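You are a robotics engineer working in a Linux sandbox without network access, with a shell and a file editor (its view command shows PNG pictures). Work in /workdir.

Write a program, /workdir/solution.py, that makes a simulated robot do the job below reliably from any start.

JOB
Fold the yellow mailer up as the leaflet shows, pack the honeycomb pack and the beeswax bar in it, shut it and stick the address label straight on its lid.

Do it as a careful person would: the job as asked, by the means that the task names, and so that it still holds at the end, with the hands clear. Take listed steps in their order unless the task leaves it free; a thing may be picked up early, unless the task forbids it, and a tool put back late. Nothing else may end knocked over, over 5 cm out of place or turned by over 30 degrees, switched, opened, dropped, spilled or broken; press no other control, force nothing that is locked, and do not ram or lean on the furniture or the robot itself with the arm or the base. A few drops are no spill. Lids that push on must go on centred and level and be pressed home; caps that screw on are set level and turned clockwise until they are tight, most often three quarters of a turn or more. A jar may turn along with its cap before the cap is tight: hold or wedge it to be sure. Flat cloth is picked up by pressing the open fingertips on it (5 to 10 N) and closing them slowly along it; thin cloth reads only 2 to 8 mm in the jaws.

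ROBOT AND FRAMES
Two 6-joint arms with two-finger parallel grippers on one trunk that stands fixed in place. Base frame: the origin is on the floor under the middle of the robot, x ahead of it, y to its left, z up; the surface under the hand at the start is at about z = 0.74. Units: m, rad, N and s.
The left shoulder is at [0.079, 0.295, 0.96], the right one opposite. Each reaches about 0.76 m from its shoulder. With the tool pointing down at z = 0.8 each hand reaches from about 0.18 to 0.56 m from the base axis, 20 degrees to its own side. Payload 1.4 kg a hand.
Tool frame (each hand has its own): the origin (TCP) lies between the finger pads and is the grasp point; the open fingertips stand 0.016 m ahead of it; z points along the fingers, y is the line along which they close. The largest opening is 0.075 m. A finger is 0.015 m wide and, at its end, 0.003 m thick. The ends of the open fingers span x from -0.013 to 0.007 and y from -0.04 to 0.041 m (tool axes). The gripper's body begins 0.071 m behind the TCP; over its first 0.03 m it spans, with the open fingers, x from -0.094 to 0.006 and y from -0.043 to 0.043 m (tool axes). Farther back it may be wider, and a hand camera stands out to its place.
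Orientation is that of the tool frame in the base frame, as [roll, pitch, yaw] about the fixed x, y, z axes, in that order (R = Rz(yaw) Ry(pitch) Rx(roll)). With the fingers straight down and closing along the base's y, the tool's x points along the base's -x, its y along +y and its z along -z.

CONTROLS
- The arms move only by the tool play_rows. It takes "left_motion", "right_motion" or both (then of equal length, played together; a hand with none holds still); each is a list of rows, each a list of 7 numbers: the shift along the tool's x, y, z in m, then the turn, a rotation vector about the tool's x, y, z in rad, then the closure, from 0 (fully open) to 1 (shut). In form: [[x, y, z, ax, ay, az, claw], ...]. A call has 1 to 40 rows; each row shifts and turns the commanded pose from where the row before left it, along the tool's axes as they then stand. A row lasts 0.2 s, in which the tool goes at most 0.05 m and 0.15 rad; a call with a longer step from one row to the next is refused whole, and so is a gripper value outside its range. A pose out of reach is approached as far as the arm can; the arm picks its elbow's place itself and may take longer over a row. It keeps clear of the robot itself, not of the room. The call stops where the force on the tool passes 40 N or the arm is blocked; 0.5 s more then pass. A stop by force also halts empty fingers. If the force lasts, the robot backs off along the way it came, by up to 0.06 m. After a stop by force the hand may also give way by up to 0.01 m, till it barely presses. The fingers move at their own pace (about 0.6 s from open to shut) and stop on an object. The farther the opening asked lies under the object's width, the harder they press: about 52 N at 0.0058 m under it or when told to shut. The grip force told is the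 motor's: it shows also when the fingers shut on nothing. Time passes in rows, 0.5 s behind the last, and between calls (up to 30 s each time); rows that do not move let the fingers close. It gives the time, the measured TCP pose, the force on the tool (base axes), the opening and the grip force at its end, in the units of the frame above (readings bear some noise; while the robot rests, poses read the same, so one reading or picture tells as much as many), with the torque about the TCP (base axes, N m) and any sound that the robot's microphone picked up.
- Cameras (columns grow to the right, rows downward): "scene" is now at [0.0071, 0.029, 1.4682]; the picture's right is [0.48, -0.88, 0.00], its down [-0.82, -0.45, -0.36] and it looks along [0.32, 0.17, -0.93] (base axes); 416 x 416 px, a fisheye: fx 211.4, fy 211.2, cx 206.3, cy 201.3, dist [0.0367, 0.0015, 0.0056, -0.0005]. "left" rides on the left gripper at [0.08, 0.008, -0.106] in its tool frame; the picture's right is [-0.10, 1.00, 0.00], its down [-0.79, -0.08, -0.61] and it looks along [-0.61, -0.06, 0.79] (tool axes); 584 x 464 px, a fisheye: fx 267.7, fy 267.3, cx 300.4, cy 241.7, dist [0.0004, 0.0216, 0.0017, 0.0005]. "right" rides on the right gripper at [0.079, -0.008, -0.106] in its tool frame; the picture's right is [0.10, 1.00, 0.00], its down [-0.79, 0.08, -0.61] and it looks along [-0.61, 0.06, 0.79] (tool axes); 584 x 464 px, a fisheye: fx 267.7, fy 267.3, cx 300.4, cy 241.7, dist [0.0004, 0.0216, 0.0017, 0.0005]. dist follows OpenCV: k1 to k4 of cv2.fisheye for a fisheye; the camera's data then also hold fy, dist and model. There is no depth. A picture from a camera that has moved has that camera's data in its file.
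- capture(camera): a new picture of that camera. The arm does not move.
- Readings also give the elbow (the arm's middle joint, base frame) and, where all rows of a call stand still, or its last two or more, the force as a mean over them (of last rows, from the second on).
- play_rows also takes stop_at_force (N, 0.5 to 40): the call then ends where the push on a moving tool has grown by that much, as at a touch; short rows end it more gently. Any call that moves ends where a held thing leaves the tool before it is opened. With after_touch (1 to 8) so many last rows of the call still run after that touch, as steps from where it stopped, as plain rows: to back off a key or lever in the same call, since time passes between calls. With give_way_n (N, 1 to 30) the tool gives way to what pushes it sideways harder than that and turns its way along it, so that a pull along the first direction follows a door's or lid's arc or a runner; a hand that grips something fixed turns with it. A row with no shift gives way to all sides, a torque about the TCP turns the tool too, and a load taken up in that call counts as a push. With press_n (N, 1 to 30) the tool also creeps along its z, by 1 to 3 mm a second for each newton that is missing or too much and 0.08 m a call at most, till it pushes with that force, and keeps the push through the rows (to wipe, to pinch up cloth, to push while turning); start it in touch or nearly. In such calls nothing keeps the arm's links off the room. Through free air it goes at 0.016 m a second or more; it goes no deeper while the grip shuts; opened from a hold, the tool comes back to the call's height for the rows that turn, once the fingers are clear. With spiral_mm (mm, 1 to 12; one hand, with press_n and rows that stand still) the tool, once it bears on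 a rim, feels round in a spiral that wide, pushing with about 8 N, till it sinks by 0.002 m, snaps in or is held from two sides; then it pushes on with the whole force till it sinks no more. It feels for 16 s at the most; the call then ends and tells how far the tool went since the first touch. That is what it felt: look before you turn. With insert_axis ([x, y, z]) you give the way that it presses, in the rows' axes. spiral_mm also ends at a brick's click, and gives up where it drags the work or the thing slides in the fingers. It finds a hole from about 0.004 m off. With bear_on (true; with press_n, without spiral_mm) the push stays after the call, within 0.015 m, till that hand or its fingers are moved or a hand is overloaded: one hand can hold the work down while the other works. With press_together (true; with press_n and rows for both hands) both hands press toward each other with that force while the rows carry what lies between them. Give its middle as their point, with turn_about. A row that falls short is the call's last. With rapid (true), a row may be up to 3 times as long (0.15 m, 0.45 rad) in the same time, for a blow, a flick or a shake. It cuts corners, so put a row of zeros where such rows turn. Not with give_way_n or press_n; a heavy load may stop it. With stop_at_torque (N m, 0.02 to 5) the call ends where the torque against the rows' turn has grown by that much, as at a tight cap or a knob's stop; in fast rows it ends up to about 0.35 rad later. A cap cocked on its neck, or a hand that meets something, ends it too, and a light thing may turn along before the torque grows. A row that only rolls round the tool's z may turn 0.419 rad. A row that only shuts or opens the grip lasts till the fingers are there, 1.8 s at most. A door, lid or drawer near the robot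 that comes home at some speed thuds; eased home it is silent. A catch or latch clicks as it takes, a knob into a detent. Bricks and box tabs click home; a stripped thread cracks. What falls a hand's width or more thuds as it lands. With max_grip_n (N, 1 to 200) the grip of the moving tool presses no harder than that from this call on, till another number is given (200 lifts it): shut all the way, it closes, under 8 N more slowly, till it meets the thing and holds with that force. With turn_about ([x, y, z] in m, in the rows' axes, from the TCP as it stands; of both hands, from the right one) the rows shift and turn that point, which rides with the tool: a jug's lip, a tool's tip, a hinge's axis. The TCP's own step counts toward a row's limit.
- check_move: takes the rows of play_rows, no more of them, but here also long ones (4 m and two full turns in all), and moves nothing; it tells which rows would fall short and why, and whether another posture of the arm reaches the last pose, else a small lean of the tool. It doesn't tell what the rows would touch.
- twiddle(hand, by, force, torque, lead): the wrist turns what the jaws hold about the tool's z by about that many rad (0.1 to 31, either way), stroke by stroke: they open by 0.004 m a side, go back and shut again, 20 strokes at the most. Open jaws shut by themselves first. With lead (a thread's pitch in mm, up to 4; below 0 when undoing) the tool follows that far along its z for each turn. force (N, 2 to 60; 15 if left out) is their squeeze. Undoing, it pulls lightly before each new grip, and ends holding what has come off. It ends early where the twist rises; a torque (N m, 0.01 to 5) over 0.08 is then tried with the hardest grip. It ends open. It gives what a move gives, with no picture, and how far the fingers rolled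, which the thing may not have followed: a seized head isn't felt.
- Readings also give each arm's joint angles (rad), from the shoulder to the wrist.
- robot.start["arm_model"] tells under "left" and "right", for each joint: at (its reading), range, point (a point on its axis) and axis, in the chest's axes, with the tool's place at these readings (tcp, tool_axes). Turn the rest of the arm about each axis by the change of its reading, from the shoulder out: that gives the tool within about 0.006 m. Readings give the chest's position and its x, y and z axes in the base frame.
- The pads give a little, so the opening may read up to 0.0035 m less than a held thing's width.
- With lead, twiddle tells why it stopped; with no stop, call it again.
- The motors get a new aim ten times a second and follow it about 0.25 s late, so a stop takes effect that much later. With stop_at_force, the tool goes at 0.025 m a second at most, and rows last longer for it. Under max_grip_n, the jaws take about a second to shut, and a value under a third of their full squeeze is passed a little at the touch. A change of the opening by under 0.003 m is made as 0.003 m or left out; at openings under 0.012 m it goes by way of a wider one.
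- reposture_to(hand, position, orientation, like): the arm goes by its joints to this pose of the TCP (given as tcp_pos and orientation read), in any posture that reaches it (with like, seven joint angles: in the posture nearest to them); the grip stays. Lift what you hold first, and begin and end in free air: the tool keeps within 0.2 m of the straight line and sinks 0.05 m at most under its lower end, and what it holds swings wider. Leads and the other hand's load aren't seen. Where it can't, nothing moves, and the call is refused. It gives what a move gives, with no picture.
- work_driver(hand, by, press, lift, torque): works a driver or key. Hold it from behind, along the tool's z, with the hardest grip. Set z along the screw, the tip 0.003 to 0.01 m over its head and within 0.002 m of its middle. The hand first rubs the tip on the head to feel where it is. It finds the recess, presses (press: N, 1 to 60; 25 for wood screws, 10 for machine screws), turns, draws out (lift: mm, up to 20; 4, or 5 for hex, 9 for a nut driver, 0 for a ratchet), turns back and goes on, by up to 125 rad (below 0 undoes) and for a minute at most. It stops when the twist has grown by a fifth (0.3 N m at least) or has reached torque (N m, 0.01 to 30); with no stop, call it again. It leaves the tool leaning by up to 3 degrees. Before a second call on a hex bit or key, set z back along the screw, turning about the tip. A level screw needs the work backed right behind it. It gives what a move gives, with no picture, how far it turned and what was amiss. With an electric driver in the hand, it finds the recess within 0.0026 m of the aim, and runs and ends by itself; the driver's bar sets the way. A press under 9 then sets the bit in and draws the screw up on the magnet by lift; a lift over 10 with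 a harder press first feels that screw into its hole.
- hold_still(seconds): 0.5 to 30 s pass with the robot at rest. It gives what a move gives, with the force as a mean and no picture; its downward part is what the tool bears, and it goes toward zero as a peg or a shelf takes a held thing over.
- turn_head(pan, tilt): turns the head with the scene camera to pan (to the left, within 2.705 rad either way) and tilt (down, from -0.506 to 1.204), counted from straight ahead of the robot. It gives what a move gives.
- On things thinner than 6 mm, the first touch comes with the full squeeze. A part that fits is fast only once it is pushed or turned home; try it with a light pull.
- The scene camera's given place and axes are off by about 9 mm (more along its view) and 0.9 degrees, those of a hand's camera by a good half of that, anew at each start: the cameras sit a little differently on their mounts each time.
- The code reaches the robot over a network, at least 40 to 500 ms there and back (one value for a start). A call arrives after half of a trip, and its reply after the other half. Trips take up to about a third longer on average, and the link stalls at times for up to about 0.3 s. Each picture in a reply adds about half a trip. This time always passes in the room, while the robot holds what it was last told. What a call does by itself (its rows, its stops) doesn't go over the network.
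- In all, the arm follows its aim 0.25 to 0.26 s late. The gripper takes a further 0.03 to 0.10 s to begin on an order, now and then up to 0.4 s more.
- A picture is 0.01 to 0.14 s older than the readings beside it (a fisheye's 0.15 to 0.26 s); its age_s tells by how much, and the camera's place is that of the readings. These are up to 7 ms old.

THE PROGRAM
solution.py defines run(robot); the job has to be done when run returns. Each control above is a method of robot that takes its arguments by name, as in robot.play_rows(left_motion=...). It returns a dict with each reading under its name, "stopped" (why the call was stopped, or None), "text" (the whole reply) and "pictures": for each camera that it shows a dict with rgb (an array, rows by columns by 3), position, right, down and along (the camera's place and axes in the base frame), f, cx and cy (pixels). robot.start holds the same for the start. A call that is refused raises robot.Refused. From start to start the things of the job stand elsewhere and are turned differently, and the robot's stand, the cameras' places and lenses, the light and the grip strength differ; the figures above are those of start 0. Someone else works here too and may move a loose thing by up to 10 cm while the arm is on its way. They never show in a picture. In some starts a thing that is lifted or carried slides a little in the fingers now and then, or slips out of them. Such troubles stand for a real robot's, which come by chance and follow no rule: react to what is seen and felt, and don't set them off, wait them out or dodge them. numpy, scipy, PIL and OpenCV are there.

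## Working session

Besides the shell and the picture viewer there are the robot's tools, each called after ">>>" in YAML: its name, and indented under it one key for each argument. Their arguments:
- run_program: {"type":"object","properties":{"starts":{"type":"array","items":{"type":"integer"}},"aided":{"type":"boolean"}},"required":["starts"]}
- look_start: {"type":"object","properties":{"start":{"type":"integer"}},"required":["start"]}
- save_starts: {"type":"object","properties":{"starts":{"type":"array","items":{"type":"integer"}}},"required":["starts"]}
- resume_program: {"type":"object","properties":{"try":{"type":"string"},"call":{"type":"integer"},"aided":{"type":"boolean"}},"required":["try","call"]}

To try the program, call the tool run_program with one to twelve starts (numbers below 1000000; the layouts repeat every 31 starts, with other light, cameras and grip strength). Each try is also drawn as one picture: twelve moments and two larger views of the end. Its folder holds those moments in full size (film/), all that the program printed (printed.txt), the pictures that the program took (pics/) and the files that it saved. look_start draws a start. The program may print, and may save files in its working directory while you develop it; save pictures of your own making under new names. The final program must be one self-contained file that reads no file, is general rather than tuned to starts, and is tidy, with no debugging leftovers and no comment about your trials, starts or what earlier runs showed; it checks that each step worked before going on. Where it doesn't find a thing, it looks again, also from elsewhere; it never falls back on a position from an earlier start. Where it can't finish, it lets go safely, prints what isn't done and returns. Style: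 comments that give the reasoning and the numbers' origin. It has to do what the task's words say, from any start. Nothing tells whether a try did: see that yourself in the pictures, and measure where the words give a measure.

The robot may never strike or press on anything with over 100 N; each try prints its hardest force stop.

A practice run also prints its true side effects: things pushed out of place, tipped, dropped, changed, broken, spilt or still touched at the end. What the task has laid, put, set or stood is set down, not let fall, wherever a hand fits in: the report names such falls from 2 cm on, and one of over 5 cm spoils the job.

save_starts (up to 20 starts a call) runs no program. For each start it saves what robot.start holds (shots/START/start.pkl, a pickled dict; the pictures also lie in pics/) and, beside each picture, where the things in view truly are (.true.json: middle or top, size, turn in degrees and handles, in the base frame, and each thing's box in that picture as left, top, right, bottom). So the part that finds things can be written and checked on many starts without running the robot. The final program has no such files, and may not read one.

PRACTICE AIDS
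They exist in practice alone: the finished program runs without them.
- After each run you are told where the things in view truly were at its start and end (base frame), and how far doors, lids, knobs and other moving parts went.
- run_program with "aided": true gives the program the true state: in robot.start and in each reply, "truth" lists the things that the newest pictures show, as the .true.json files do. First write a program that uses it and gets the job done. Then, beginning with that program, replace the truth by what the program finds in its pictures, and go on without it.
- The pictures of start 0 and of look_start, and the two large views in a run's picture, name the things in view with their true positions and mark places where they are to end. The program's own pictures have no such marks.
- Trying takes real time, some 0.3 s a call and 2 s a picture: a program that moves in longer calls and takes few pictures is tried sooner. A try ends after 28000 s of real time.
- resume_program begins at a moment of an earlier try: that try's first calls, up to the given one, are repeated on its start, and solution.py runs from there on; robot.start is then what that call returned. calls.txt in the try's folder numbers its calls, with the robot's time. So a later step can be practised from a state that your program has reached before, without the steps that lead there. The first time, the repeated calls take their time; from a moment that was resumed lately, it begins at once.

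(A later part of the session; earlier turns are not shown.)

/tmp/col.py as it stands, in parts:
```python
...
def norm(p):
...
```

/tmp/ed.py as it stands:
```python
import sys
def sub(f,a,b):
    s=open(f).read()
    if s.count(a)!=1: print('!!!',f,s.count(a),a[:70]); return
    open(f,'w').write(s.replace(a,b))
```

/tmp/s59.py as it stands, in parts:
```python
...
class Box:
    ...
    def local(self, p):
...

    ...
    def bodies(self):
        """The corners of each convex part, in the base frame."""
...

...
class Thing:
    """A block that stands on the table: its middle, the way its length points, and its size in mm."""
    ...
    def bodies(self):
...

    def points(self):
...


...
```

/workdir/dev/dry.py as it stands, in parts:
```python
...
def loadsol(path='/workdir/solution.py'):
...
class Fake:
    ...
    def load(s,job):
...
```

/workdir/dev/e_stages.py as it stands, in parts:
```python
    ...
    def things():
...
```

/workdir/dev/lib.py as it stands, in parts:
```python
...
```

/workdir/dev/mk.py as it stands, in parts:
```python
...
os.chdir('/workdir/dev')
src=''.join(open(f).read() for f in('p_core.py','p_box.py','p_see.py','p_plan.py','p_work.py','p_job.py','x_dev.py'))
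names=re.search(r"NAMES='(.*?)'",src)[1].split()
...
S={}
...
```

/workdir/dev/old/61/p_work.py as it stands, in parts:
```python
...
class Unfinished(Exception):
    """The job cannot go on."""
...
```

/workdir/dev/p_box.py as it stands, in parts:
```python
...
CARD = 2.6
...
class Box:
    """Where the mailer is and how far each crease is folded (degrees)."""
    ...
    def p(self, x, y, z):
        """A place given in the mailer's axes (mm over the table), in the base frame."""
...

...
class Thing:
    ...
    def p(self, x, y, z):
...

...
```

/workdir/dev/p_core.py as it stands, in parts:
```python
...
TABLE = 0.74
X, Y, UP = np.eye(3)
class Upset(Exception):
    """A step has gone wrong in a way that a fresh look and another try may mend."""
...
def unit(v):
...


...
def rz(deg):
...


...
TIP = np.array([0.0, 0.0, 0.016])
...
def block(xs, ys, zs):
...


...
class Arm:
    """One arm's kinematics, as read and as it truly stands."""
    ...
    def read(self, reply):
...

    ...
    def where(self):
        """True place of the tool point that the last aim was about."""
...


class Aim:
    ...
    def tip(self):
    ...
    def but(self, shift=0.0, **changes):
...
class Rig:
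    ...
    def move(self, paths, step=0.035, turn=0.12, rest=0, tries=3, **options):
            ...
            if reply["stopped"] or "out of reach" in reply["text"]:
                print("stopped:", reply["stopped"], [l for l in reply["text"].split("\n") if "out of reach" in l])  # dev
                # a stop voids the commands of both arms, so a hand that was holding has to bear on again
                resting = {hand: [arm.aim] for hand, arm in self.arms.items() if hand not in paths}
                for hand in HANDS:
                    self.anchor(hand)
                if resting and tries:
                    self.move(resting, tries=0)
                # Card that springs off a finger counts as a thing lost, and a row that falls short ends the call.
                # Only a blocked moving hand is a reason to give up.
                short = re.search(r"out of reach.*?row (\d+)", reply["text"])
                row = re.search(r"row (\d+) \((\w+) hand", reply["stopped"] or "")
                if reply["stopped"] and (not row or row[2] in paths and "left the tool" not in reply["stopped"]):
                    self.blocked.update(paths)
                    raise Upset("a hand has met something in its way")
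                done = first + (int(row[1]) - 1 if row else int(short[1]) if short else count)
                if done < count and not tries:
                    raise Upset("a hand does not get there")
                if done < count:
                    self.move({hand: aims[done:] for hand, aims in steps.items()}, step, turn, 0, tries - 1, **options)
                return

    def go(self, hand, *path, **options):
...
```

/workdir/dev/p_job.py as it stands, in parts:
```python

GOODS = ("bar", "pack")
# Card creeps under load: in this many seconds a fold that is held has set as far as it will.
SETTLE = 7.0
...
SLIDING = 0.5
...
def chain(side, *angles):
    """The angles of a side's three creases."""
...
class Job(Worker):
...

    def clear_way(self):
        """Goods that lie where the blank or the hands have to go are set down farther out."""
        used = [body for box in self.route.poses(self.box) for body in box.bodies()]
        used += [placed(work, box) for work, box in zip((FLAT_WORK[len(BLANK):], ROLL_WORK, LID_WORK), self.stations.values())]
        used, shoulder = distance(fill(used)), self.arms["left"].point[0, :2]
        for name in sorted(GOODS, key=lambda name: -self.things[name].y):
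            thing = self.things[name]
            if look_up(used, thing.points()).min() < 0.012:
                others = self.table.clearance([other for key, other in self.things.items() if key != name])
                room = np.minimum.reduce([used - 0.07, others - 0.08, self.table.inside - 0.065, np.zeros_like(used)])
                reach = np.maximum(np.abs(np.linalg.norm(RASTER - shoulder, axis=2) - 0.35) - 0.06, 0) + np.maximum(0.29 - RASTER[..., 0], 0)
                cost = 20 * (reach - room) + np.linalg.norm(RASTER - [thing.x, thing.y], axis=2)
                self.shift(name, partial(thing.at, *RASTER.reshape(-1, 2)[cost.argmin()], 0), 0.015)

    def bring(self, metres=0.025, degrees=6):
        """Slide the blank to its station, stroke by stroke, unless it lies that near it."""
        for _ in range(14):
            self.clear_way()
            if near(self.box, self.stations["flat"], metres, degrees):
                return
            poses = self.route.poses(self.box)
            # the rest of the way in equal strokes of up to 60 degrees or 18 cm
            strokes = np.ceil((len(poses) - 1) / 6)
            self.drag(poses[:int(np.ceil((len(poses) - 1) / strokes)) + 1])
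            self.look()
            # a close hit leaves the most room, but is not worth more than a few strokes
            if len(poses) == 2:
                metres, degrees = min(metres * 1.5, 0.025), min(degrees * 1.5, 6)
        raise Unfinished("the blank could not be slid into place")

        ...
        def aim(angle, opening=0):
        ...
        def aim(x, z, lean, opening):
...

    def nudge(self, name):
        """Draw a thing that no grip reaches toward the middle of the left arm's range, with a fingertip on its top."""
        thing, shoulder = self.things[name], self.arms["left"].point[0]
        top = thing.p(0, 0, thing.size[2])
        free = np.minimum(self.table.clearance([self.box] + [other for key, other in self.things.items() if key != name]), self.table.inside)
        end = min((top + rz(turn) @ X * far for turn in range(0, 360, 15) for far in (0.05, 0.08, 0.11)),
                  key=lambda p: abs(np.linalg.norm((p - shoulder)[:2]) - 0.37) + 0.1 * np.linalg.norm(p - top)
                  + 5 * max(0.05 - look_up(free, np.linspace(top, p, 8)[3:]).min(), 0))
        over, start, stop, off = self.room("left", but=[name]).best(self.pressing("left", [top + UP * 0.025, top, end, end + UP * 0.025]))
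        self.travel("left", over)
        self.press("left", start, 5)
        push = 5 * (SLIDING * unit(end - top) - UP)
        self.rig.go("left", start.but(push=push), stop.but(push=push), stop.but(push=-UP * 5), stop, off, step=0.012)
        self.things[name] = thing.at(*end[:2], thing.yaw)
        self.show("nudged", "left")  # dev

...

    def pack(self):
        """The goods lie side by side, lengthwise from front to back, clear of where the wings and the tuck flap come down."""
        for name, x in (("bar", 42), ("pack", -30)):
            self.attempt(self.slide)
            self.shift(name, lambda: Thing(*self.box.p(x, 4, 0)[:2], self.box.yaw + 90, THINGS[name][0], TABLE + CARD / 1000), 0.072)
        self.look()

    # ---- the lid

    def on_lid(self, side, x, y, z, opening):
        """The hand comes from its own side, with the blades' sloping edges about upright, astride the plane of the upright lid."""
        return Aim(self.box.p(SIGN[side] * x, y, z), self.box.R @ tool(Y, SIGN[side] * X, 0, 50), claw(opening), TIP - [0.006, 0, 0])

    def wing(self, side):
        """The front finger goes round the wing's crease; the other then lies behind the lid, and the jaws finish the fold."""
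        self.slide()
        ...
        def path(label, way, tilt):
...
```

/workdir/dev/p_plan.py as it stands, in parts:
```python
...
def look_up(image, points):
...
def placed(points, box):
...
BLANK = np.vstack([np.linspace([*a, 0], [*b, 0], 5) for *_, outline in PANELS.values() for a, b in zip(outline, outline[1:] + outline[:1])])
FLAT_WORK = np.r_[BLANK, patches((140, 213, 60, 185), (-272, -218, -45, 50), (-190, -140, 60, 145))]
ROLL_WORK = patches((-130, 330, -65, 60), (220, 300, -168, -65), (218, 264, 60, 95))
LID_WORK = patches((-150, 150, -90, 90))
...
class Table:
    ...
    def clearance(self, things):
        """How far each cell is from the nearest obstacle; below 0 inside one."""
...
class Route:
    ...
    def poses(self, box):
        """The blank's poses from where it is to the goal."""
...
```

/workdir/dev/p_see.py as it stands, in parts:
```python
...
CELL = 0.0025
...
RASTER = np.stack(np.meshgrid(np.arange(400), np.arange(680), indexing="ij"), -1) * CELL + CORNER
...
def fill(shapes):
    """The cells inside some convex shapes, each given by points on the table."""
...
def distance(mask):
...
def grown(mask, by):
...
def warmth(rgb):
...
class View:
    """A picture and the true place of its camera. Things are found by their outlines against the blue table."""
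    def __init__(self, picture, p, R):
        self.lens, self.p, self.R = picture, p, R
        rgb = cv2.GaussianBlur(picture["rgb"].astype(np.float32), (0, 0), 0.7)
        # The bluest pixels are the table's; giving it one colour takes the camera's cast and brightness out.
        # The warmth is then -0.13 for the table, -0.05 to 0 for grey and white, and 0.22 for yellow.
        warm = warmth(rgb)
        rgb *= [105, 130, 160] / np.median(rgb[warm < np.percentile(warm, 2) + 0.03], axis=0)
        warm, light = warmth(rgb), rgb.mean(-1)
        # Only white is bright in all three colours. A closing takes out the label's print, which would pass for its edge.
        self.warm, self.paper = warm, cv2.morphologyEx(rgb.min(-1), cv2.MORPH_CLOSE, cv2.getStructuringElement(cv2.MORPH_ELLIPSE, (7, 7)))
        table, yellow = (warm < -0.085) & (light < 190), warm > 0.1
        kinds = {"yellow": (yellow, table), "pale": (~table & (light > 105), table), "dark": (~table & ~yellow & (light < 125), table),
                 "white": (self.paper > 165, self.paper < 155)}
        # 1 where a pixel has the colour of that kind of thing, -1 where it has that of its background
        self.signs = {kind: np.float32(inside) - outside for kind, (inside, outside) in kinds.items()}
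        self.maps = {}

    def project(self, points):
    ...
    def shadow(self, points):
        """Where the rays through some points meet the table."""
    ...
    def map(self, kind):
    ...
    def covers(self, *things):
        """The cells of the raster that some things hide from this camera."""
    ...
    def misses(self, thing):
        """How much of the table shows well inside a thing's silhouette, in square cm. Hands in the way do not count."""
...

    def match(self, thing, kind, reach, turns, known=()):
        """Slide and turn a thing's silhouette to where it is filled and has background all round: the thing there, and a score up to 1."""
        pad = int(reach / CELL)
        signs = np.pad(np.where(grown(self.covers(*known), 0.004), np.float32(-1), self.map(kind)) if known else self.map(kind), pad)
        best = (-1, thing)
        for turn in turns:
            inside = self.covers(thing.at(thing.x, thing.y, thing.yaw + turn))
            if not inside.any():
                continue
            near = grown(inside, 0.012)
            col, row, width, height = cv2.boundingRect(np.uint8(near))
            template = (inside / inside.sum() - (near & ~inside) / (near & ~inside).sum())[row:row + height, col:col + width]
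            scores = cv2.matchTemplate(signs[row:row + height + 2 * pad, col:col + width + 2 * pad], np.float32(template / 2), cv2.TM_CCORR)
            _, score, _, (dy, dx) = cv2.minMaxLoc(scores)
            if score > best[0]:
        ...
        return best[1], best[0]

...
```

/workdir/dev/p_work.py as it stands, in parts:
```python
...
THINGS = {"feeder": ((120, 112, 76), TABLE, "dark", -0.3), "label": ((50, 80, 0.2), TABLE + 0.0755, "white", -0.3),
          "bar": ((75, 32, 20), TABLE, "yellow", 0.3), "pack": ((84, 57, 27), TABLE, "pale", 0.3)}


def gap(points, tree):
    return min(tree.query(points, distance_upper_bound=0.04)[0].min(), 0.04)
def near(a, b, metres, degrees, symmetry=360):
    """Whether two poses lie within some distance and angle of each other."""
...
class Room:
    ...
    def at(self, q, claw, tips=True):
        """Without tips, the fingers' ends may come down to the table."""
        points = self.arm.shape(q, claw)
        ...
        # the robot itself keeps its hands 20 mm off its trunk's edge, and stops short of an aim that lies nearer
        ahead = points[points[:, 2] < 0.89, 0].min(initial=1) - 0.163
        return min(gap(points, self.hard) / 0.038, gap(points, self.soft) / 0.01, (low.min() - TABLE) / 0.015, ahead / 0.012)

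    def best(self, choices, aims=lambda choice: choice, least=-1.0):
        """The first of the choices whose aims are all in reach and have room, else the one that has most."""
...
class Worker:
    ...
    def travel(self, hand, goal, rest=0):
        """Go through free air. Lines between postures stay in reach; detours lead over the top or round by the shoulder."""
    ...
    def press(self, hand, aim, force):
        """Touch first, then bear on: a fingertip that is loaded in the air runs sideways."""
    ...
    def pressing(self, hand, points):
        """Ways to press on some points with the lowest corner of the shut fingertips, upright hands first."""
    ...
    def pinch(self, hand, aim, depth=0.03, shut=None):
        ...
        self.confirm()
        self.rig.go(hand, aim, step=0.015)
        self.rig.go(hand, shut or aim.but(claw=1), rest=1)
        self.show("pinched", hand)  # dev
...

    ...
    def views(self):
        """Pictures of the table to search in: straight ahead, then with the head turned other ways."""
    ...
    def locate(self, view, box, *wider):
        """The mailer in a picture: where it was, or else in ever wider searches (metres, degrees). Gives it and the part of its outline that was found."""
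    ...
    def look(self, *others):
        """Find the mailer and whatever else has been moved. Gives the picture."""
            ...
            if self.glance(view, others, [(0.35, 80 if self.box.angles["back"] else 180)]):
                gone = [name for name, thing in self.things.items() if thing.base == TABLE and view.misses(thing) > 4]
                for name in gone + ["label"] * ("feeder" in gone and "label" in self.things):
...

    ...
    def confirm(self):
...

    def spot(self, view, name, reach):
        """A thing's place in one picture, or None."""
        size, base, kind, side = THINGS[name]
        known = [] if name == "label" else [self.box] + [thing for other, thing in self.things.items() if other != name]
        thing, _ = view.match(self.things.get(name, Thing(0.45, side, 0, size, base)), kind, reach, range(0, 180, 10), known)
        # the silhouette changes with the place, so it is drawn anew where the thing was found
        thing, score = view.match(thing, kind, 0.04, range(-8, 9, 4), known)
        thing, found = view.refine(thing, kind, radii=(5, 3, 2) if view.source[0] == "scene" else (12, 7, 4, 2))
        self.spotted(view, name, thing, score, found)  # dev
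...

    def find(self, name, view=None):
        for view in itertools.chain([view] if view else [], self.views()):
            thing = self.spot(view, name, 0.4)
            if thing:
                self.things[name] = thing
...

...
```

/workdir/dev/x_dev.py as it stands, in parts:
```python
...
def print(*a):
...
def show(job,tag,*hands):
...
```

```bash
cd /workdir/dev; mkdir -p old/64; cp p_*.py x_dev.py old/64/; cat > /tmp/e1.py <<'E'
import sys; sys.path.insert(0,'/tmp')
from ed import sub
# --- core: a slip ends the move
sub('p_core.py','''                # Card that springs off a finger counts as a thing lost, and a row that falls short ends the call.
                # Only a blocked moving hand is a reason to give up.
                short = re.search(r"out of reach.*?row (\\d+)", reply["text"])
                row = re.search(r"row (\\d+) \\((\\w+) hand", reply["stopped"] or "")
                if reply["stopped"] and (not row or row[2] in paths and "left the tool" not in reply["stopped"]):
''','''                short = re.search(r"out of reach.*?row (\\d+)", reply["text"])
                row = re.search(r"row (\\d+) \\((\\w+) hand", reply["stopped"] or "")
                lost = row and "left the tool" in reply["stopped"]
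                if lost and len(self.arms[row[2]].load):
                    self.arms[row[2]].load = Arm.load
                    raise Upset("a thing has slipped out of the fingers")
                # Card that springs off a finger also counts as a thing lost, and a row that falls short ends the call.
                # The move then goes on; only a blocked moving hand is a reason to give it up.
                if reply["stopped"] and (not row or row[2] in paths and not lost):
''')
# --- seeing goods in the box
sub('p_see.py','''                 "white": (self.paper > 165, self.paper < 155)}''','''                 "white": (self.paper > 165, self.paper < 155), "bright": (light > 140, light < 132)}''')
sub('p_see.py','''    def match(self, thing, kind, reach, turns, known=()):
        """Slide and turn a thing's silhouette to where it is filled and has background all round: the thing there, and a score up to 1."""
        pad = int(reach / CELL)
        signs = np.pad(np.where(grown(self.covers(*known), 0.004), np.float32(-1), self.map(kind)) if known else self.map(kind), pad)
''','''    def match(self, thing, kind, reach, turns, blind=False):
        """Slide and turn a thing's silhouette to where it is filled and has background all round: the thing there, and a score up to 1.
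        blind: cells that count as background."""
        pad = int(reach / CELL)
        signs = np.pad(np.where(blind, np.float32(-1), self.map(kind)), pad)
''')
sub('p_work.py','''        known = [] if name == "label" else [self.box] + [thing for other, thing in self.things.items() if other != name]
        thing, _ = view.match(self.things.get(name, Thing(0.45, side, 0, size, base)), kind, reach, range(0, 180, 10), known)
        # the silhouette changes with the place, so it is drawn anew where the thing was found
        thing, score = view.match(thing, kind, 0.04, range(-8, 9, 4), known)
''','''        known = name != "label" and grown(view.covers(self.box, *self.besides(name)), 0.004)
        last = self.things.get(name, Thing(0.45, side, 0, size))
        thing, _ = view.match(Thing(last.x, last.y, last.yaw, size, base), kind, reach, range(0, 180, 10), known)
        # the silhouette changes with the place, so it is drawn anew where the thing was found
        thing, score = view.match(thing, kind, 0.04, range(-8, 9, 4), known)
''')
sub('p_work.py','''    def find(self, name, view=None):
        for view in itertools.chain([view] if view else [], self.views()):
            thing = self.spot(view, name, 0.4)
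''','''    def boxed(self, view, name):
        """The place of one of the goods inside the open box, or None. Both are brighter than the shaded floor."""
        box = self.box
        if name in GOODS and box.angles["right inner"]:
            opening = fill([view.shadow(placed(block((-86, 86), (-53, 53), [58]), box))])
            blind = ~opening | grown(view.covers(*self.besides(name)), 0.004)
            thing, score = view.match(Thing(box.x, box.y, box.yaw, THINGS[name][0], FLOOR), "bright", 0.08, range(0, 180, 5), blind)
            self.spotted(view, name, thing, score, -1)  # dev
            return thing if score > 0.6 else None

    def find(self, name, view=None):
        for view in itertools.chain([view] if view else [], self.views()):
            thing = self.boxed(view, name) or self.spot(view, name, 0.4)
''')
sub('p_work.py','''    def spot(self, view, name, reach):''','''    def besides(self, name):
        return [thing for other, thing in self.things.items() if other != name]

    def spot(self, view, name, reach):''')
sub('p_work.py','''                gone = [name for name, thing in self.things.items() if thing.base == TABLE and view.misses(thing) > 4]''',
'''                gone = [name for name, thing in self.things.items() if thing.base == FLOOR or thing.base == TABLE and view.misses(thing) > 4]''')
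sub('p_work.py','''          "bar": ((75, 32, 20), TABLE, "yellow", 0.3), "pack": ((84, 57, 27), TABLE, "pale", 0.3)}
''','''          "bar": ((75, 32, 20), TABLE, "yellow", 0.3), "pack": ((84, 57, 27), TABLE, "pale", 0.3)}
GOODS = ("pack", "bar")
FLOOR = TABLE + CARD / 1000
''')
sub('p_job.py','''GOODS = ("bar", "pack")
''','')
sub('p_work.py','''        ahead = points[points[:, 2] < 0.89, 0].min(initial=1) - 0.163''','''        ahead = points[(points[:, 2] < 0.89) & (np.abs(points[:, 1]) < 0.43), 0].min(initial=1) - 0.163''')
sub('p_work.py','''        self.rig.go(hand, aim, step=0.015)
        self.rig.go(hand, shut or''','''        self.rig.go(hand, aim, step=0.015, max_grip_n=200)
        self.rig.go(hand, shut or''')
E
python3 /tmp/e1.py; grep -n "known" p_see.py p_work.py | head -20
cat > t_in3.py <<'E'
from stubs import *
import glob,os,cv2
S=loadsol();np.set_printoptions(precision=1,suppress=True)
for d in sorted(glob.glob('../runs/06[234]_start*')):
    if not os.path.exists(d+'/state_rw.pkl'): continue
    V=[v for v in pickle.load(open(d+'/views.pkl','rb')) if v['tag']=='pack'];o=[]
    class J(S.Worker):
        def __init__(s): pass
        def spotted(s,view,name,t,score,f): l=s.true.local(t.p(0,0,0));o.append(f'{name[0]}{score:.2f}({l[0]:.0f},{l[1]:.0f},{(t.yaw-s.true.yaw)%180:.0f})')
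    for v,what in ((V[0],'empty'),(V[-2],'bar'),(V[-1],'both')):
        j=J();j.true=S.Box(*v['true']);j.box=S.Box(*v['belief']);view=S.View(v['lens'],v['p'],v['R']);j.things={};o.append('|'+what)
        j.box=j.locate(view,j.box)[0]
        if what=='empty': j.boxed(view,'pack');j.boxed(view,'bar')
        if what=='bar': j.boxed(view,'pack');j.boxed(view,'bar')
        if what=='both': j.things['pack']=j.boxed(view,'pack');j.boxed(view,'bar')
    print(d[8:],*o)
E
python3 mk.py find label; python3 t_in3.py
```

```text
p_see.py:152:            # the last unknown is a bias in pixels, by which blur and shading move all edges outward
p_work.py:93:        known = {}
p_work.py:96:            if (id(a), id(b)) not in known:
p_work.py:98:                known[id(a), id(b)] = min(room.at(q, start.claw if a is first else goal.claw) for q in postures)
p_work.py:99:            return known[id(a), id(b)]
p_work.py:257:        known = name != "label" and grown(view.covers(self.box, *self.besides(name)), 0.004)
p_work.py:259:        thing, _ = view.match(Thing(last.x, last.y, last.yaw, size, base), kind, reach, range(0, 180, 10), known)
p_work.py:261:        thing, score = view.match(thing, kind, 0.04, range(-8, 9, 4), known)
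p_work.py:301:        """The readings are some degrees off. The blank's known outline, seen from many postures, tells by how much."""
```

```bash
cd /workdir/dev; sed -i "s#'../runs/06#'/workdir/runs/06#; s#d\[8:\]#d[14:]#" t_in3.py; python3 t_in3.py; cat stubs.py | head -70
```

```text
062_start0 |empty p0.55(-4,-0,169) b0.58(-16,-5,179) |bar p0.59(11,7,179) b0.60(-14,-5,179) |both p0.77(-29,10,89) b0.65(39,14,94)
062_start11 |empty p0.60(-12,8,180) b0.56(-20,-4,180) |bar p0.62(15,8,180) b0.59(-20,-4,180) |both p0.72(-29,13,85) b0.62(43,-0,95)
062_start12 |empty p0.63(24,1,5) b0.51(32,-9,0) |bar p0.62(14,4,5) b0.59(41,4,90) |both p0.80(-31,3,89) b0.65(41,3,89)
062_start13 |empty p0.60(48,2,180) b0.52(54,-8,5) |bar p0.61(17,2,5) b0.62(42,5,90) |both p0.82(-31,11,90) b0.68(44,5,90)
062_start14 |empty p0.57(-9,-1,169) b0.52(-20,-5,179) |bar p0.51(-29,0,4) b0.70(44,15,89) |both p0.78(-29,5,89) b0.66(46,8,89)
062_start2 |empty p0.53(-3,-3,165) b0.60(-13,-6,180) |bar p0.45(20,7,180) b0.64(45,7,95) |both p0.80(-28,12,90) b0.64(45,14,95)
062_start30 |empty p0.62(-11,3,0) b0.51(-21,-9,0) |bar p0.62(17,1,175) b0.59(44,-4,90) |both p0.77(-28,10,85) b0.67(44,-4,90)
062_start4 |empty p0.59(-5,4,175) b0.49(-15,-6,180) |bar p0.62(18,3,180) b0.59(45,1,90) |both p0.83(-24,8,90) b0.65(46,10,90)
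062_start5 |empty p0.61(-11,2,179) b0.53(51,-11,179) |bar p0.50(-29,-3,179) b0.69(44,11,89) |both p0.80(-31,12,89) b0.64(44,11,89)
062_start9 |empty p0.59(-6,-1,175) b0.53(-17,-8,0) |bar p0.51(-28,-1,5) b0.65(-21,-9,0) |both p0.81(-28,14,90) b0.62(44,8,90)
063_start17 |empty p0.58(27,-5,170) b0.53(34,-8,180) |bar p0.62(17,5,180) b0.56(42,5,85) |both p0.78(-28,5,89) b0.63(44,8,94)
063_start18 |empty p0.57(-12,0,174) b0.54(48,-8,179) |bar p0.60(13,-0,4) b0.56(-19,-7,179) |both p0.70(-31,8,84) b0.63(44,2,94)
063_start20 |empty p0.58(23,-6,164) b0.51(-19,-5,179) |bar p0.54(18,4,4) b0.61(-19,-6,179) |both p0.75(-29,7,90) b0.63(46,4,90)
063_start24 |empty p0.62(-10,4,179) b0.49(-20,-5,179) |bar p0.58(11,4,4) b0.56(-22,-5,179) |both p0.78(-30,12,89) b0.60(40,17,94)
063_start26 |empty p0.67(-11,4,180) b0.48(-21,-8,180) |bar p0.65(11,5,180) b0.53(39,3,90) |both p0.81(-31,7,90) b0.66(41,2,95)
063_start28 |empty p0.56(48,-4,175) b0.53(53,-7,180) |bar p0.63(14,4,5) b0.55(39,1,80) |both p0.71(-31,2,90) b0.64(41,8,95)
063_start29 |empty p0.58(-14,-4,10) b0.50(36,-7,0) |bar p0.64(-21,-4,10) b0.58(-19,-9,0) |both p0.79(-29,3,90) b0.56(46,16,95)
063_start4 |empty p0.57(-1,3,180) b0.50(56,-10,180) |bar p0.54(16,3,180) b0.57(41,15,95) |both p0.81(-29,18,90) b0.59(43,13,95)
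063_start6 |empty p0.54(24,-5,15) b0.55(-11,-7,180) |bar p0.54(15,0,5) b0.60(-20,-7,180) |both p0.81(-30,8,90) b0.59(45,1,95)
064_start146 |empty p0.64(-12,3,180) b0.51(48,-9,180) |bar p0.66(16,3,180) b0.56(41,3,90) |both p0.73(-34,3,85) b0.72(41,1,90)
064_start15 |empty p0.56(26,-2,0) b0.53(-19,-7,0) |bar p0.50(21,8,5) b0.69(-22,-5,0) |both p0.80(-27,10,90) b0.65(46,13,90)
064_start17 |empty p0.66(28,2,180) b0.48(33,-10,180) |bar p0.67(17,3,180) b0.56(42,7,90) |both p0.78(-27,3,90) b0.63(45,7,95)
064_start21 |empty p0.57(-9,2,1) b0.51(36,-10,1) |bar p0.62(16,2,1) b0.56(41,5,91) |both p0.76(-26,2,91) b0.62(44,13,96)
064_start213 |empty p0.62(-16,2,179) b0.49(-23,-8,174) |bar p0.63(12,-1,174) b0.55(39,1,84) |both p0.81(-31,7,89) b0.65(42,-4,89)
064_start312 |empty p0.55(-6,-2,170) b0.58(-16,-5,180) |bar p0.44(14,5,175) b0.65(-23,-5,180) |both p0.79(-28,13,90) b0.61(45,8,95)
064_start419 |empty p0.64(-16,5,0) b0.49(-21,-7,0) |bar p0.58(-28,5,0) b0.62(42,4,95) |both p0.77(-31,15,85) b0.67(42,2,95)
064_start42 |empty p0.61(26,6,0) b0.52(-16,-5,0) |bar p0.62(-18,5,5) b0.61(-16,-5,0) |both p0.68(-23,-3,85) b0.58(50,0,90)
064_start44 |empty p0.63(-13,4,179) b0.49(-21,-8,179) |bar p0.62(17,4,179) b0.58(42,-2,89) |both p0.79(-25,17,84) b0.68(45,-2,89)
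import sys,os,pickle,time,io,zlib,numpy as np
sys.path.insert(0,'/workdir/dev')
from dry import *
from scipy.spatial import cKDTree
def fake(S,st):
    f=Fake(S,pickle.load(open(f'/workdir/shots/{int(st)%31}/start.pkl','rb')))
    f.r.update(left_finger_force=0,right_finger_force=0);pr=f.play_rows;f.held=0
    def play(**k):
        o=pr(**k);o['heard']='click, click' if k.get('max_grip_n')==7 else None
        for h in S.HANDS:
            a=f.a[h]
            if o[h+'_grip_width']<1e-4 and hasattr(a,'last') and abs(a.last.p[1])<0.5 : o[h+'_grip_width']=f.held if h=='left' and f.held else 0.002*f.pinched[h]
        return o
    f.play_rows=play;f.pinched=dict(left=0,right=0);return f
class V:
    source=('scene',)
    def fit(s,make,spread,*a): make(np.zeros(len(spread))); return np.zeros(len(spread)),None,1.0
    def misses(s,t): return 0
    def agreement(s,box): return box.angles['lid']
def stub(S,f):
    S.Eyes.view=lambda s,*a:V();S.Job.calibrate=lambda s,n:None
    S.Job.locate=lambda s,view,box,*a,**k:(box,1.0);S.Job.spot=lambda s,v,n,r:s.things[n].at(s.things[n].x,s.things[n].y,s.things[n].yaw)
    def wrapm(name,before=None,after=None):
        g=getattr(S.Job,name)
        def w(s,*a,**k):
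            if before: before(*a)
            o=g(s,*a,**k)
            if after: after(*a)
            return o
        setattr(S.Job,name,w)
    wrapm('take',lambda n,goal,o:setattr(f,'held',goal.size[1]/1000-0.002));wrapm('shift',None,lambda *a:setattr(f,'held',0))
    wrapm('roll',lambda h,*a:f.pinched.update({h:4}),lambda h,*a:f.pinched.update({h:0}))
    wrapm('pinch',lambda h,*a:f.pinched.update({h:1}));wrapm('let_go',lambda h,*a:f.pinched.update({h:0}))
def finish(S,job,f):
    print('time',round(f.t),'calls',f.n)
    pickle.dump(dict(rec=S.Dev.rec,err={h:a.err for h,a in job.arms.items()}),open('rec.pkl','wb'))
    worst={}
    for r in S.Dev.rec:
        P=[job.arms[h].shape(r['q'][h],1-r['w'][h]/0.075) for h in S.HANDS]
        d=min(cKDTree(P[0]).query(P[1],distance_upper_bound=.1)[0].min(),.1);t=min(cKDTree(S.TRUNK).query(np.vstack(P),distance_upper_bound=.1)[0].min(),.1)
        worst[r['tag']]=np.minimum(worst.get(r['tag'],1),[d,t])
    print('hands/trunk',' '.join(f'{k}:{v[0]*1000:.0f}/{v[1]*1000:.0f}' for k,v in worst.items()))
    print(os.popen('grep "^==\\|reach\\|tight\\|stations\\|RETRY" log.txt | cut -c1-110 | sed "s/np.float64//g"').read().replace('\n','; '))
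```

```bash
cd /workdir/dev; cat > t_in4.py <<'E'
from lib import *
ims=[]
for s in ('064_start17','064_start42','063_start26'):
    V=[v for v in pickle.load(open(f'../runs/{s}/views.pkl','rb')) if v['tag']=='pack'];row=[]
    for v in (V[0],V[-1]):
        view=View(v['lens'],v['p'],v['R']); b=Box(*v['true'])
        rgb=cv2.GaussianBlur(v['lens']['rgb'].astype(np.float32),(0,0),0.7);warm=warmth(rgb);rgb*=[105,130,160]/np.median(rgb[warm<np.percentile(warm,2)+0.03],axis=0)
        c=np.int32(view.project(b.p(0,0,0))); sl=np.s_[c[1]-32:c[1]+22,c[0]-36:c[0]+32]
        im=cv2.resize(np.uint8(np.clip(rgb[sl],0,255)),None,fx=4,fy=4,interpolation=cv2.INTER_NEAREST)
        L=rgb.mean(-1)[sl];lm=cv2.resize(cv2.applyColorMap(np.uint8(np.clip((L-80)*2.5,0,255)),cv2.COLORMAP_JET)[...,::-1],None,fx=4,fy=4,interpolation=cv2.INTER_NEAREST).copy()
        P=(view.project(placed(np.array([(-86,-53,58),(86,-53,58),(86,53,58),(-86,53,58)]),b))-[c[0]-36,c[1]-32]+.5)*4
        cv2.polylines(lm,[np.int32(P)],True,(0,0,0),1);row+=[im,lm]
    ims.append(np.hstack(row))
Image.fromarray(np.vstack(ims)).save('v.png')
E
python3 t_in4.py
```

```text
(no output)
```

View /workdir/dev/v.png

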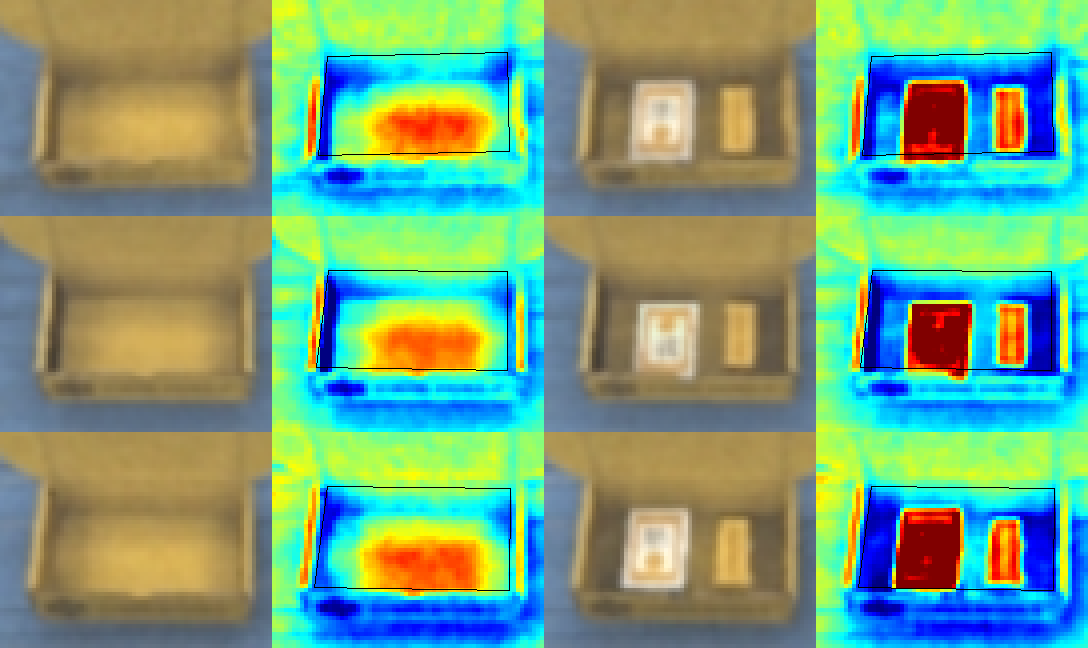

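```bash
cd /workdir/dev; cat > /tmp/e2.py <<'E'
import sys; sys.path.insert(0,'/tmp')
from ed import sub
sub('p_see.py',''', "bright": (light > 140, light < 132)}''','}')
sub('p_see.py','''        self.maps = {}
''','''        # Inside the box all is yellow, but the goods are some 40 levels brighter than the shade right beside them.
        self.signs["bright"] = np.clip((light - cv2.GaussianBlur(light, (0, 0), 3.5)) / 15, -1, 1)
        self.maps = {}
''')
sub('p_see.py','''    def match(self, thing, kind, reach, turns, blind=False):''','''    def match(self, thing, kind, reach, turns, blind=False, blank=-1):''')
sub('p_see.py','''np.float32(-1), self.map(kind)), pad)''','''np.float32(blank), self.map(kind)), pad)''')
sub('p_work.py','''range(0, 180, 5), blind)''','''range(0, 180, 5), blind, BL)''')
E
python3 /tmp/e2.py; python3 mk.py find label; sed -i 's/^for d in/S.BL=float(sys.argv[1])\nfor d in/; s/06\[234\]/06[34]/' t_in3.py; sed -i 's/score > 0.6 else/score > 0.3 else/' ../solution.py;  python3 t_in3.py 0; python3 t_in3.py -1 | head -8
```

```text
063_start17 |empty p0.25(-41,5,180) b0.22(-48,10,180) |bar p0.34(19,5,180) b0.53(44,-0,90) |both p0.60(-28,3,89) b0.61(44,0,89)
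063_start18 |empty p0.22(-42,0,179) b0.20(-47,-7,179) |bar p0.30(16,2,179) b0.48(43,-3,89) |both p0.57(-32,-5,89) b0.58(43,-3,89)
063_start20 |empty p0.22(-42,5,179) b0.19(-49,-5,179) |bar p0.31(21,9,4) b0.51(43,6,84) |both p0.59(-29,4,90) b0.59(44,7,85)
063_start24 |empty p0.22(-39,7,179) b0.20(-47,-3,169) |bar p0.29(16,9,4) b0.44(41,7,89) |both p0.60(-30,10,89) b0.57(43,7,94)
063_start26 |empty p0.25(-41,7,180) b0.19(-46,-6,175) |bar p0.31(14,7,5) b0.47(41,0,90) |both p0.60(-34,7,90) b0.57(41,2,95)
063_start28 |empty p0.28(-42,4,180) b0.24(-47,14,180) |bar p0.32(16,3,180) b0.53(41,-2,90) |both p0.57(-31,-1,90) b0.59(41,-2,90)
063_start29 |empty p0.24(-39,4,0) b0.21(-49,16,0) |bar p0.31(19,6,5) b0.49(49,1,90) |both p0.58(-29,3,90) b0.56(49,1,90)
063_start4 |empty p0.19(-39,4,180) b0.17(-44,6,175) |bar p0.30(19,5,5) b0.45(46,3,95) |both p0.57(-29,8,90) b0.58(46,3,95)
063_start6 |empty p0.21(-43,3,180) b0.22(-48,10,180) |bar p0.30(17,3,5) b0.47(45,0,95) |both p0.61(-30,8,90) b0.56(45,1,95)
064_start146 |empty p0.21(-52,-2,85) b0.20(-47,-10,180) |bar p0.28(18,6,180) b0.46(41,1,90) |both p0.57(-34,0,85) b0.60(41,1,90)
064_start15 |empty p0.19(-39,5,0) b0.17(43,-7,0) |bar p0.26(23,10,5) b0.47(46,8,90) |both p0.59(-27,8,90) b0.58(46,8,90)
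064_start17 |empty p0.23(-40,3,180) b0.22(-67,3,90) |bar p0.32(20,5,5) b0.53(45,2,90) |both p0.60(-27,0,90) b0.61(45,2,90)
064_start21 |empty p0.23(-42,2,1) b0.22(-69,5,91) |bar p0.32(21,5,1) b0.51(46,0,91) |both p0.54(-26,-3,91) b0.62(46,0,91)
064_start213 |empty p0.24(-41,4,179) b0.20(-68,2,94) |bar p0.30(14,1,174) b0.51(42,-6,89) |both p0.60(-33,4,89) b0.60(42,-7,89)
064_start312 |empty p0.20(-33,8,175) b0.19(-48,8,115) |bar p0.26(19,5,180) b0.49(44,3,85) |both p0.62(-30,10,90) b0.58(45,3,85)
064_start419 |empty p0.19(-31,5,0) b0.16(54,9,75) |bar p0.30(14,7,0) b0.49(42,2,90) |both p0.57(-31,3,90) b0.60(42,2,90)
064_start42 |empty p0.29(-36,8,0) b0.26(-44,25,0) |bar p0.33(22,8,0) b0.46(52,1,95) |both p0.53(-23,-5,90) b0.57(50,3,90)
064_start44 |empty p0.19(-33,4,179) b0.18(-41,17,4) |bar p0.30(17,4,179) b0.51(45,-2,89) |both p0.57(-28,5,89) b0.60(45,-2,89)
063_start17 |empty p0.39(-41,5,180) b0.36(-46,-7,180) |bar p0.47(19,5,180) b0.61(44,-0,90) |both p0.68(-28,5,89) b0.67(44,0,89)
063_start18 |empty p0.38(48,2,179) b0.38(51,-8,179) |bar p0.43(16,2,179) b0.54(43,-0,89) |both p0.63(-32,-5,89) b0.65(43,-0,89)
063_start20 |empty p0.37(46,4,179) b0.36(-52,-8,179) |bar p0.39(18,6,179) b0.60(43,6,84) |both p0.67(-29,4,90) b0.68(44,7,85)
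063_start24 |empty p0.37(43,4,179) b0.36(48,-8,179) |bar p0.39(16,7,4) b0.51(41,7,89) |both p0.69(-30,12,89) b0.65(43,10,89)
063_start26 |empty p0.38(-41,4,180) b0.37(51,-10,180) |bar p0.45(16,5,180) b0.54(41,3,90) |both p0.68(-34,7,90) b0.65(41,2,95)
063_start28 |empty p0.42(-42,4,180) b0.37(-47,-6,180) |bar p0.46(16,3,180) b0.60(41,1,90) |both p0.64(-31,2,90) b0.66(41,1,90)
063_start29 |empty p0.39(-41,4,0) b0.35(51,-7,0) |bar p0.43(19,6,5) b0.56(49,3,90) |both p0.67(-29,3,90) b0.62(49,1,90)
063_start4 |empty p0.35(51,3,180) b0.35(56,-10,180) |bar p0.41(19,5,5) b0.52(44,3,90) |both p0.66(-29,11,90) b0.65(46,3,95)
```

```bash
cd /workdir/dev; cat > /tmp/e3.py <<'E'
import sys; sys.path.insert(0,'/tmp')
from ed import sub
sub('p_see.py','''blind=False, blank=-1):''','''blind=False, instead=-1):''')
sub('p_see.py','''np.float32(blank), self''','''np.float32(instead), self''')
sub('p_see.py','''        blind: cells that count as background."""''','''        The blind cells count as background instead (-1), or not at all (0)."""''')
sub('p_work.py','''blind, BL)''','''blind, 0)''')
sub('p_work.py','''            return thing if score > 0.6 else None''','''            # the smooth shading of an empty floor scores up to 0.3, a sharp outline about 0.5
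            return thing if score > 0.38 else None''')
sub('p_work.py','''        """The place of one of the goods inside the open box, or None. Both are brighter than the shaded floor."""''','''        """The place of one of the goods inside the open box, or None."""''')

s=open('p_job.py').read()
a=s.index('    def clear_way(self):'); b=s.index('    def bring(self')
s=s[:a]+'''    def aside(self, name, used):
        """A place for one of the goods, clear of the others and of some cells (used: the distance from them). With its length
        pointing ahead, 0.31 to 0.43 m from the left shoulder and at least 0.36 m ahead, every kind of grip reaches it."""
        thing, shoulder = self.things[name], self.arms["left"].point[0, :2]
        room = np.minimum.reduce([used - 0.07, self.table.clearance(self.besides(name)) - 0.08, self.table.inside - 0.065, np.zeros_like(used)])
        reach = np.maximum(np.abs(np.linalg.norm(RASTER - shoulder, axis=2) - 0.37) - 0.06, 0)
        cost = 20 * (reach - 2 * room) + 6 * np.maximum(0.36 - RASTER[..., 0], 0) + np.linalg.norm(RASTER - [thing.x, thing.y], axis=2)
        return Thing(*RASTER.reshape(-1, 2)[cost.argmin()], 0, thing.size)

    def clear_way(self):
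        """Goods that lie where the blank or the hands have to go are set down farther out."""
        used = [body for box in self.route.poses(self.box) for body in box.bodies()]
        used += [placed(work, box) for work, box in zip((FLAT_WORK[len(BLANK):], ROLL_WORK, LID_WORK), self.stations.values())]
        used = distance(fill(used))
        for name in sorted(GOODS, key=lambda name: -self.things[name].y):
            goal = partial(self.aside, name, used)
            self.shift(name, goal, lambda thing: look_up(used, thing.points()).min() > 0.012 or near(thing, goal(), 0.015, 180))

'''+s[b:]
a=s.index('    def nudge(self, name):'); b=s.index('    # ---- the lid')
s=s[:a]+'''    def nudge(self, name, goal):
        """Draw a thing that no grip reaches toward a goal, with a fingertip on its top."""
        thing = self.things[name]
        top, wanted = thing.p(0, 0, thing.size[2]), thing.at(goal.x, goal.y, 0).p(0, 0, thing.size[2])
        end = wanted
        if thing.base == TABLE:
            free = np.minimum(self.table.clearance([self.box, *self.besides(name)]), self.table.inside)
            end = min((top + rz(turn) @ X * far for turn in range(0, 360, 15) for far in (0.05, 0.08, 0.11)),
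                      key=lambda p: np.linalg.norm(p - wanted) + 5 * max(0.05 - look_up(free, np.linspace(top, p, 8)[3:]).min(), 0))
        over, start, stop, off = self.room("left", but=[name]).best(self.pressing("left", [top + UP * 0.025, top, end, end + UP * 0.025]))
        self.travel("left", over)
        self.press("left", start, 5)
        push = 5 * (SLIDING * unit(end - top) - UP)
        self.rig.go("left", start.but(push=push), stop.but(push=push), stop.but(push=-UP * 5), stop, off, step=0.012)
        self.things[name] = thing.at(*end[:2], thing.yaw)
        self.show("nudged", "left")  # dev

    def over(self, thing):
        """How high a thing is carried at its place: just off the table, or clear of the box's rim."""
        return UP * (0.015 if thing.base == TABLE else 0.072)

    def pair(self, name, goal):
        """The kinds of grip that take a thing and put it level at a goal, or None."""
        takes, puts = self.grips(self.things[name], 75), self.grips(goal, goal.size[1] + 10)
        with contextlib.suppress(Upset):
            return self.room("left", but=[name]).best(
                ((a, b) for a in takes for b in puts if a[0] == b[0]),
                lambda pair: [takes[pair[0]], puts[pair[1]], takes[pair[0]].but(UP * 0.045), puts[pair[1]].but(self.over(goal))], 0.3)

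    def take(self, name, grip):
        arm, thing = self.arms["left"], self.things[name]
        print("grip", grip)  # dev
        # a last look from just above, since the thing may have been moved meanwhile
        self.travel("left", self.grips(thing, 75)[grip].but(UP * 0.03 + self.over(thing)), rest=1)
        seen = self.spot(self.eyes.view("left"), name, 0.04) if thing.base == TABLE else thing
        if seen is None or not near(seen, thing, 0.02, 15, 180):
            raise Upset(f"the {name} is not where it was")
        seen.yaw = thing.yaw + (seen.yaw - thing.yaw + 90) % 180 - 90
        take = self.grips(seen, 75)[grip]
        self.rig.go("left", take.but(UP * 0.04), take, step=0.012, rest=1)
        self.rig.go("left", take.but(claw=1), rest=5, max_grip_n=25)
        self.show("taken", "left")  # dev
        if not 12 < arm.width * 1000 < thing.size[1] + 3:
            self.rig.go("left", take, take, take, take.but(UP * 0.045), step=0.015, max_grip_n=200)
            raise Upset(f"the fingers have missed the {name}")
        arm.load, self.origins["left"] = (seen.points() - take.tip()) @ take.R + TIP, arm.aim
        del self.things[name]
        self.rig.go("left", arm.aim.but(self.over(thing)), step=0.012)

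    def put(self, name, goal, grip):
        arm, put = self.arms["left"], self.grips(goal, goal.size[1] + 10)[grip]

        def check():
            self.show("carrying", "left")  # dev
            if arm.width < 0.012:
                arm.load = Arm.load
                raise Upset(f"the {name} has slipped out of the fingers")

        check()
        self.travel("left", put.but(self.over(goal), claw=1))
        self.confirm()
        check()
        self.rig.go("left", put.but(UP * 0.012, claw=1), step=0.015)
        self.rig.go("left", put.but(claw=1), step=0.005, rest=1)
        arm.load, self.things[name] = Arm.load, goal
        self.show("down", "left")  # dev
        self.rig.go("left", put, rest=2, max_grip_n=200)
        self.rig.go("left", put.but(UP * 0.015 + self.over(goal)), step=0.015)

    def shift(self, name, goal, good):
        """Take a thing to goal() till its place is good. If no grip suits both places, it is set down at a third on the way."""
        for _ in range(9):
            try:
                if name in self.things:
                    if good(self.things[name]):
                        return
                    for place in (goal, partial(self.aside, name, distance(fill(self.box.bodies())))):
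                        grips = self.pair(name, place())
                        if grips:
                            self.take(name, grips[0])
                            break
                    else:
                        self.nudge(name, place() if self.things[name].base == TABLE else goal())
                if grips:
                    self.put(name, target(), grips[1])
            except Upset as upset:
                print("AGAIN", upset)  # dev
            view = self.look()
            if name not in self.things and not len(self.arms["left"].load):
                self.find(name, view)
        raise Unfinished(f"the {name} could not be moved")

'''+s[b:]
open('p_job.py','w').write(s)
E
python3 /tmp/e3.py
```

```text
(no output)
```

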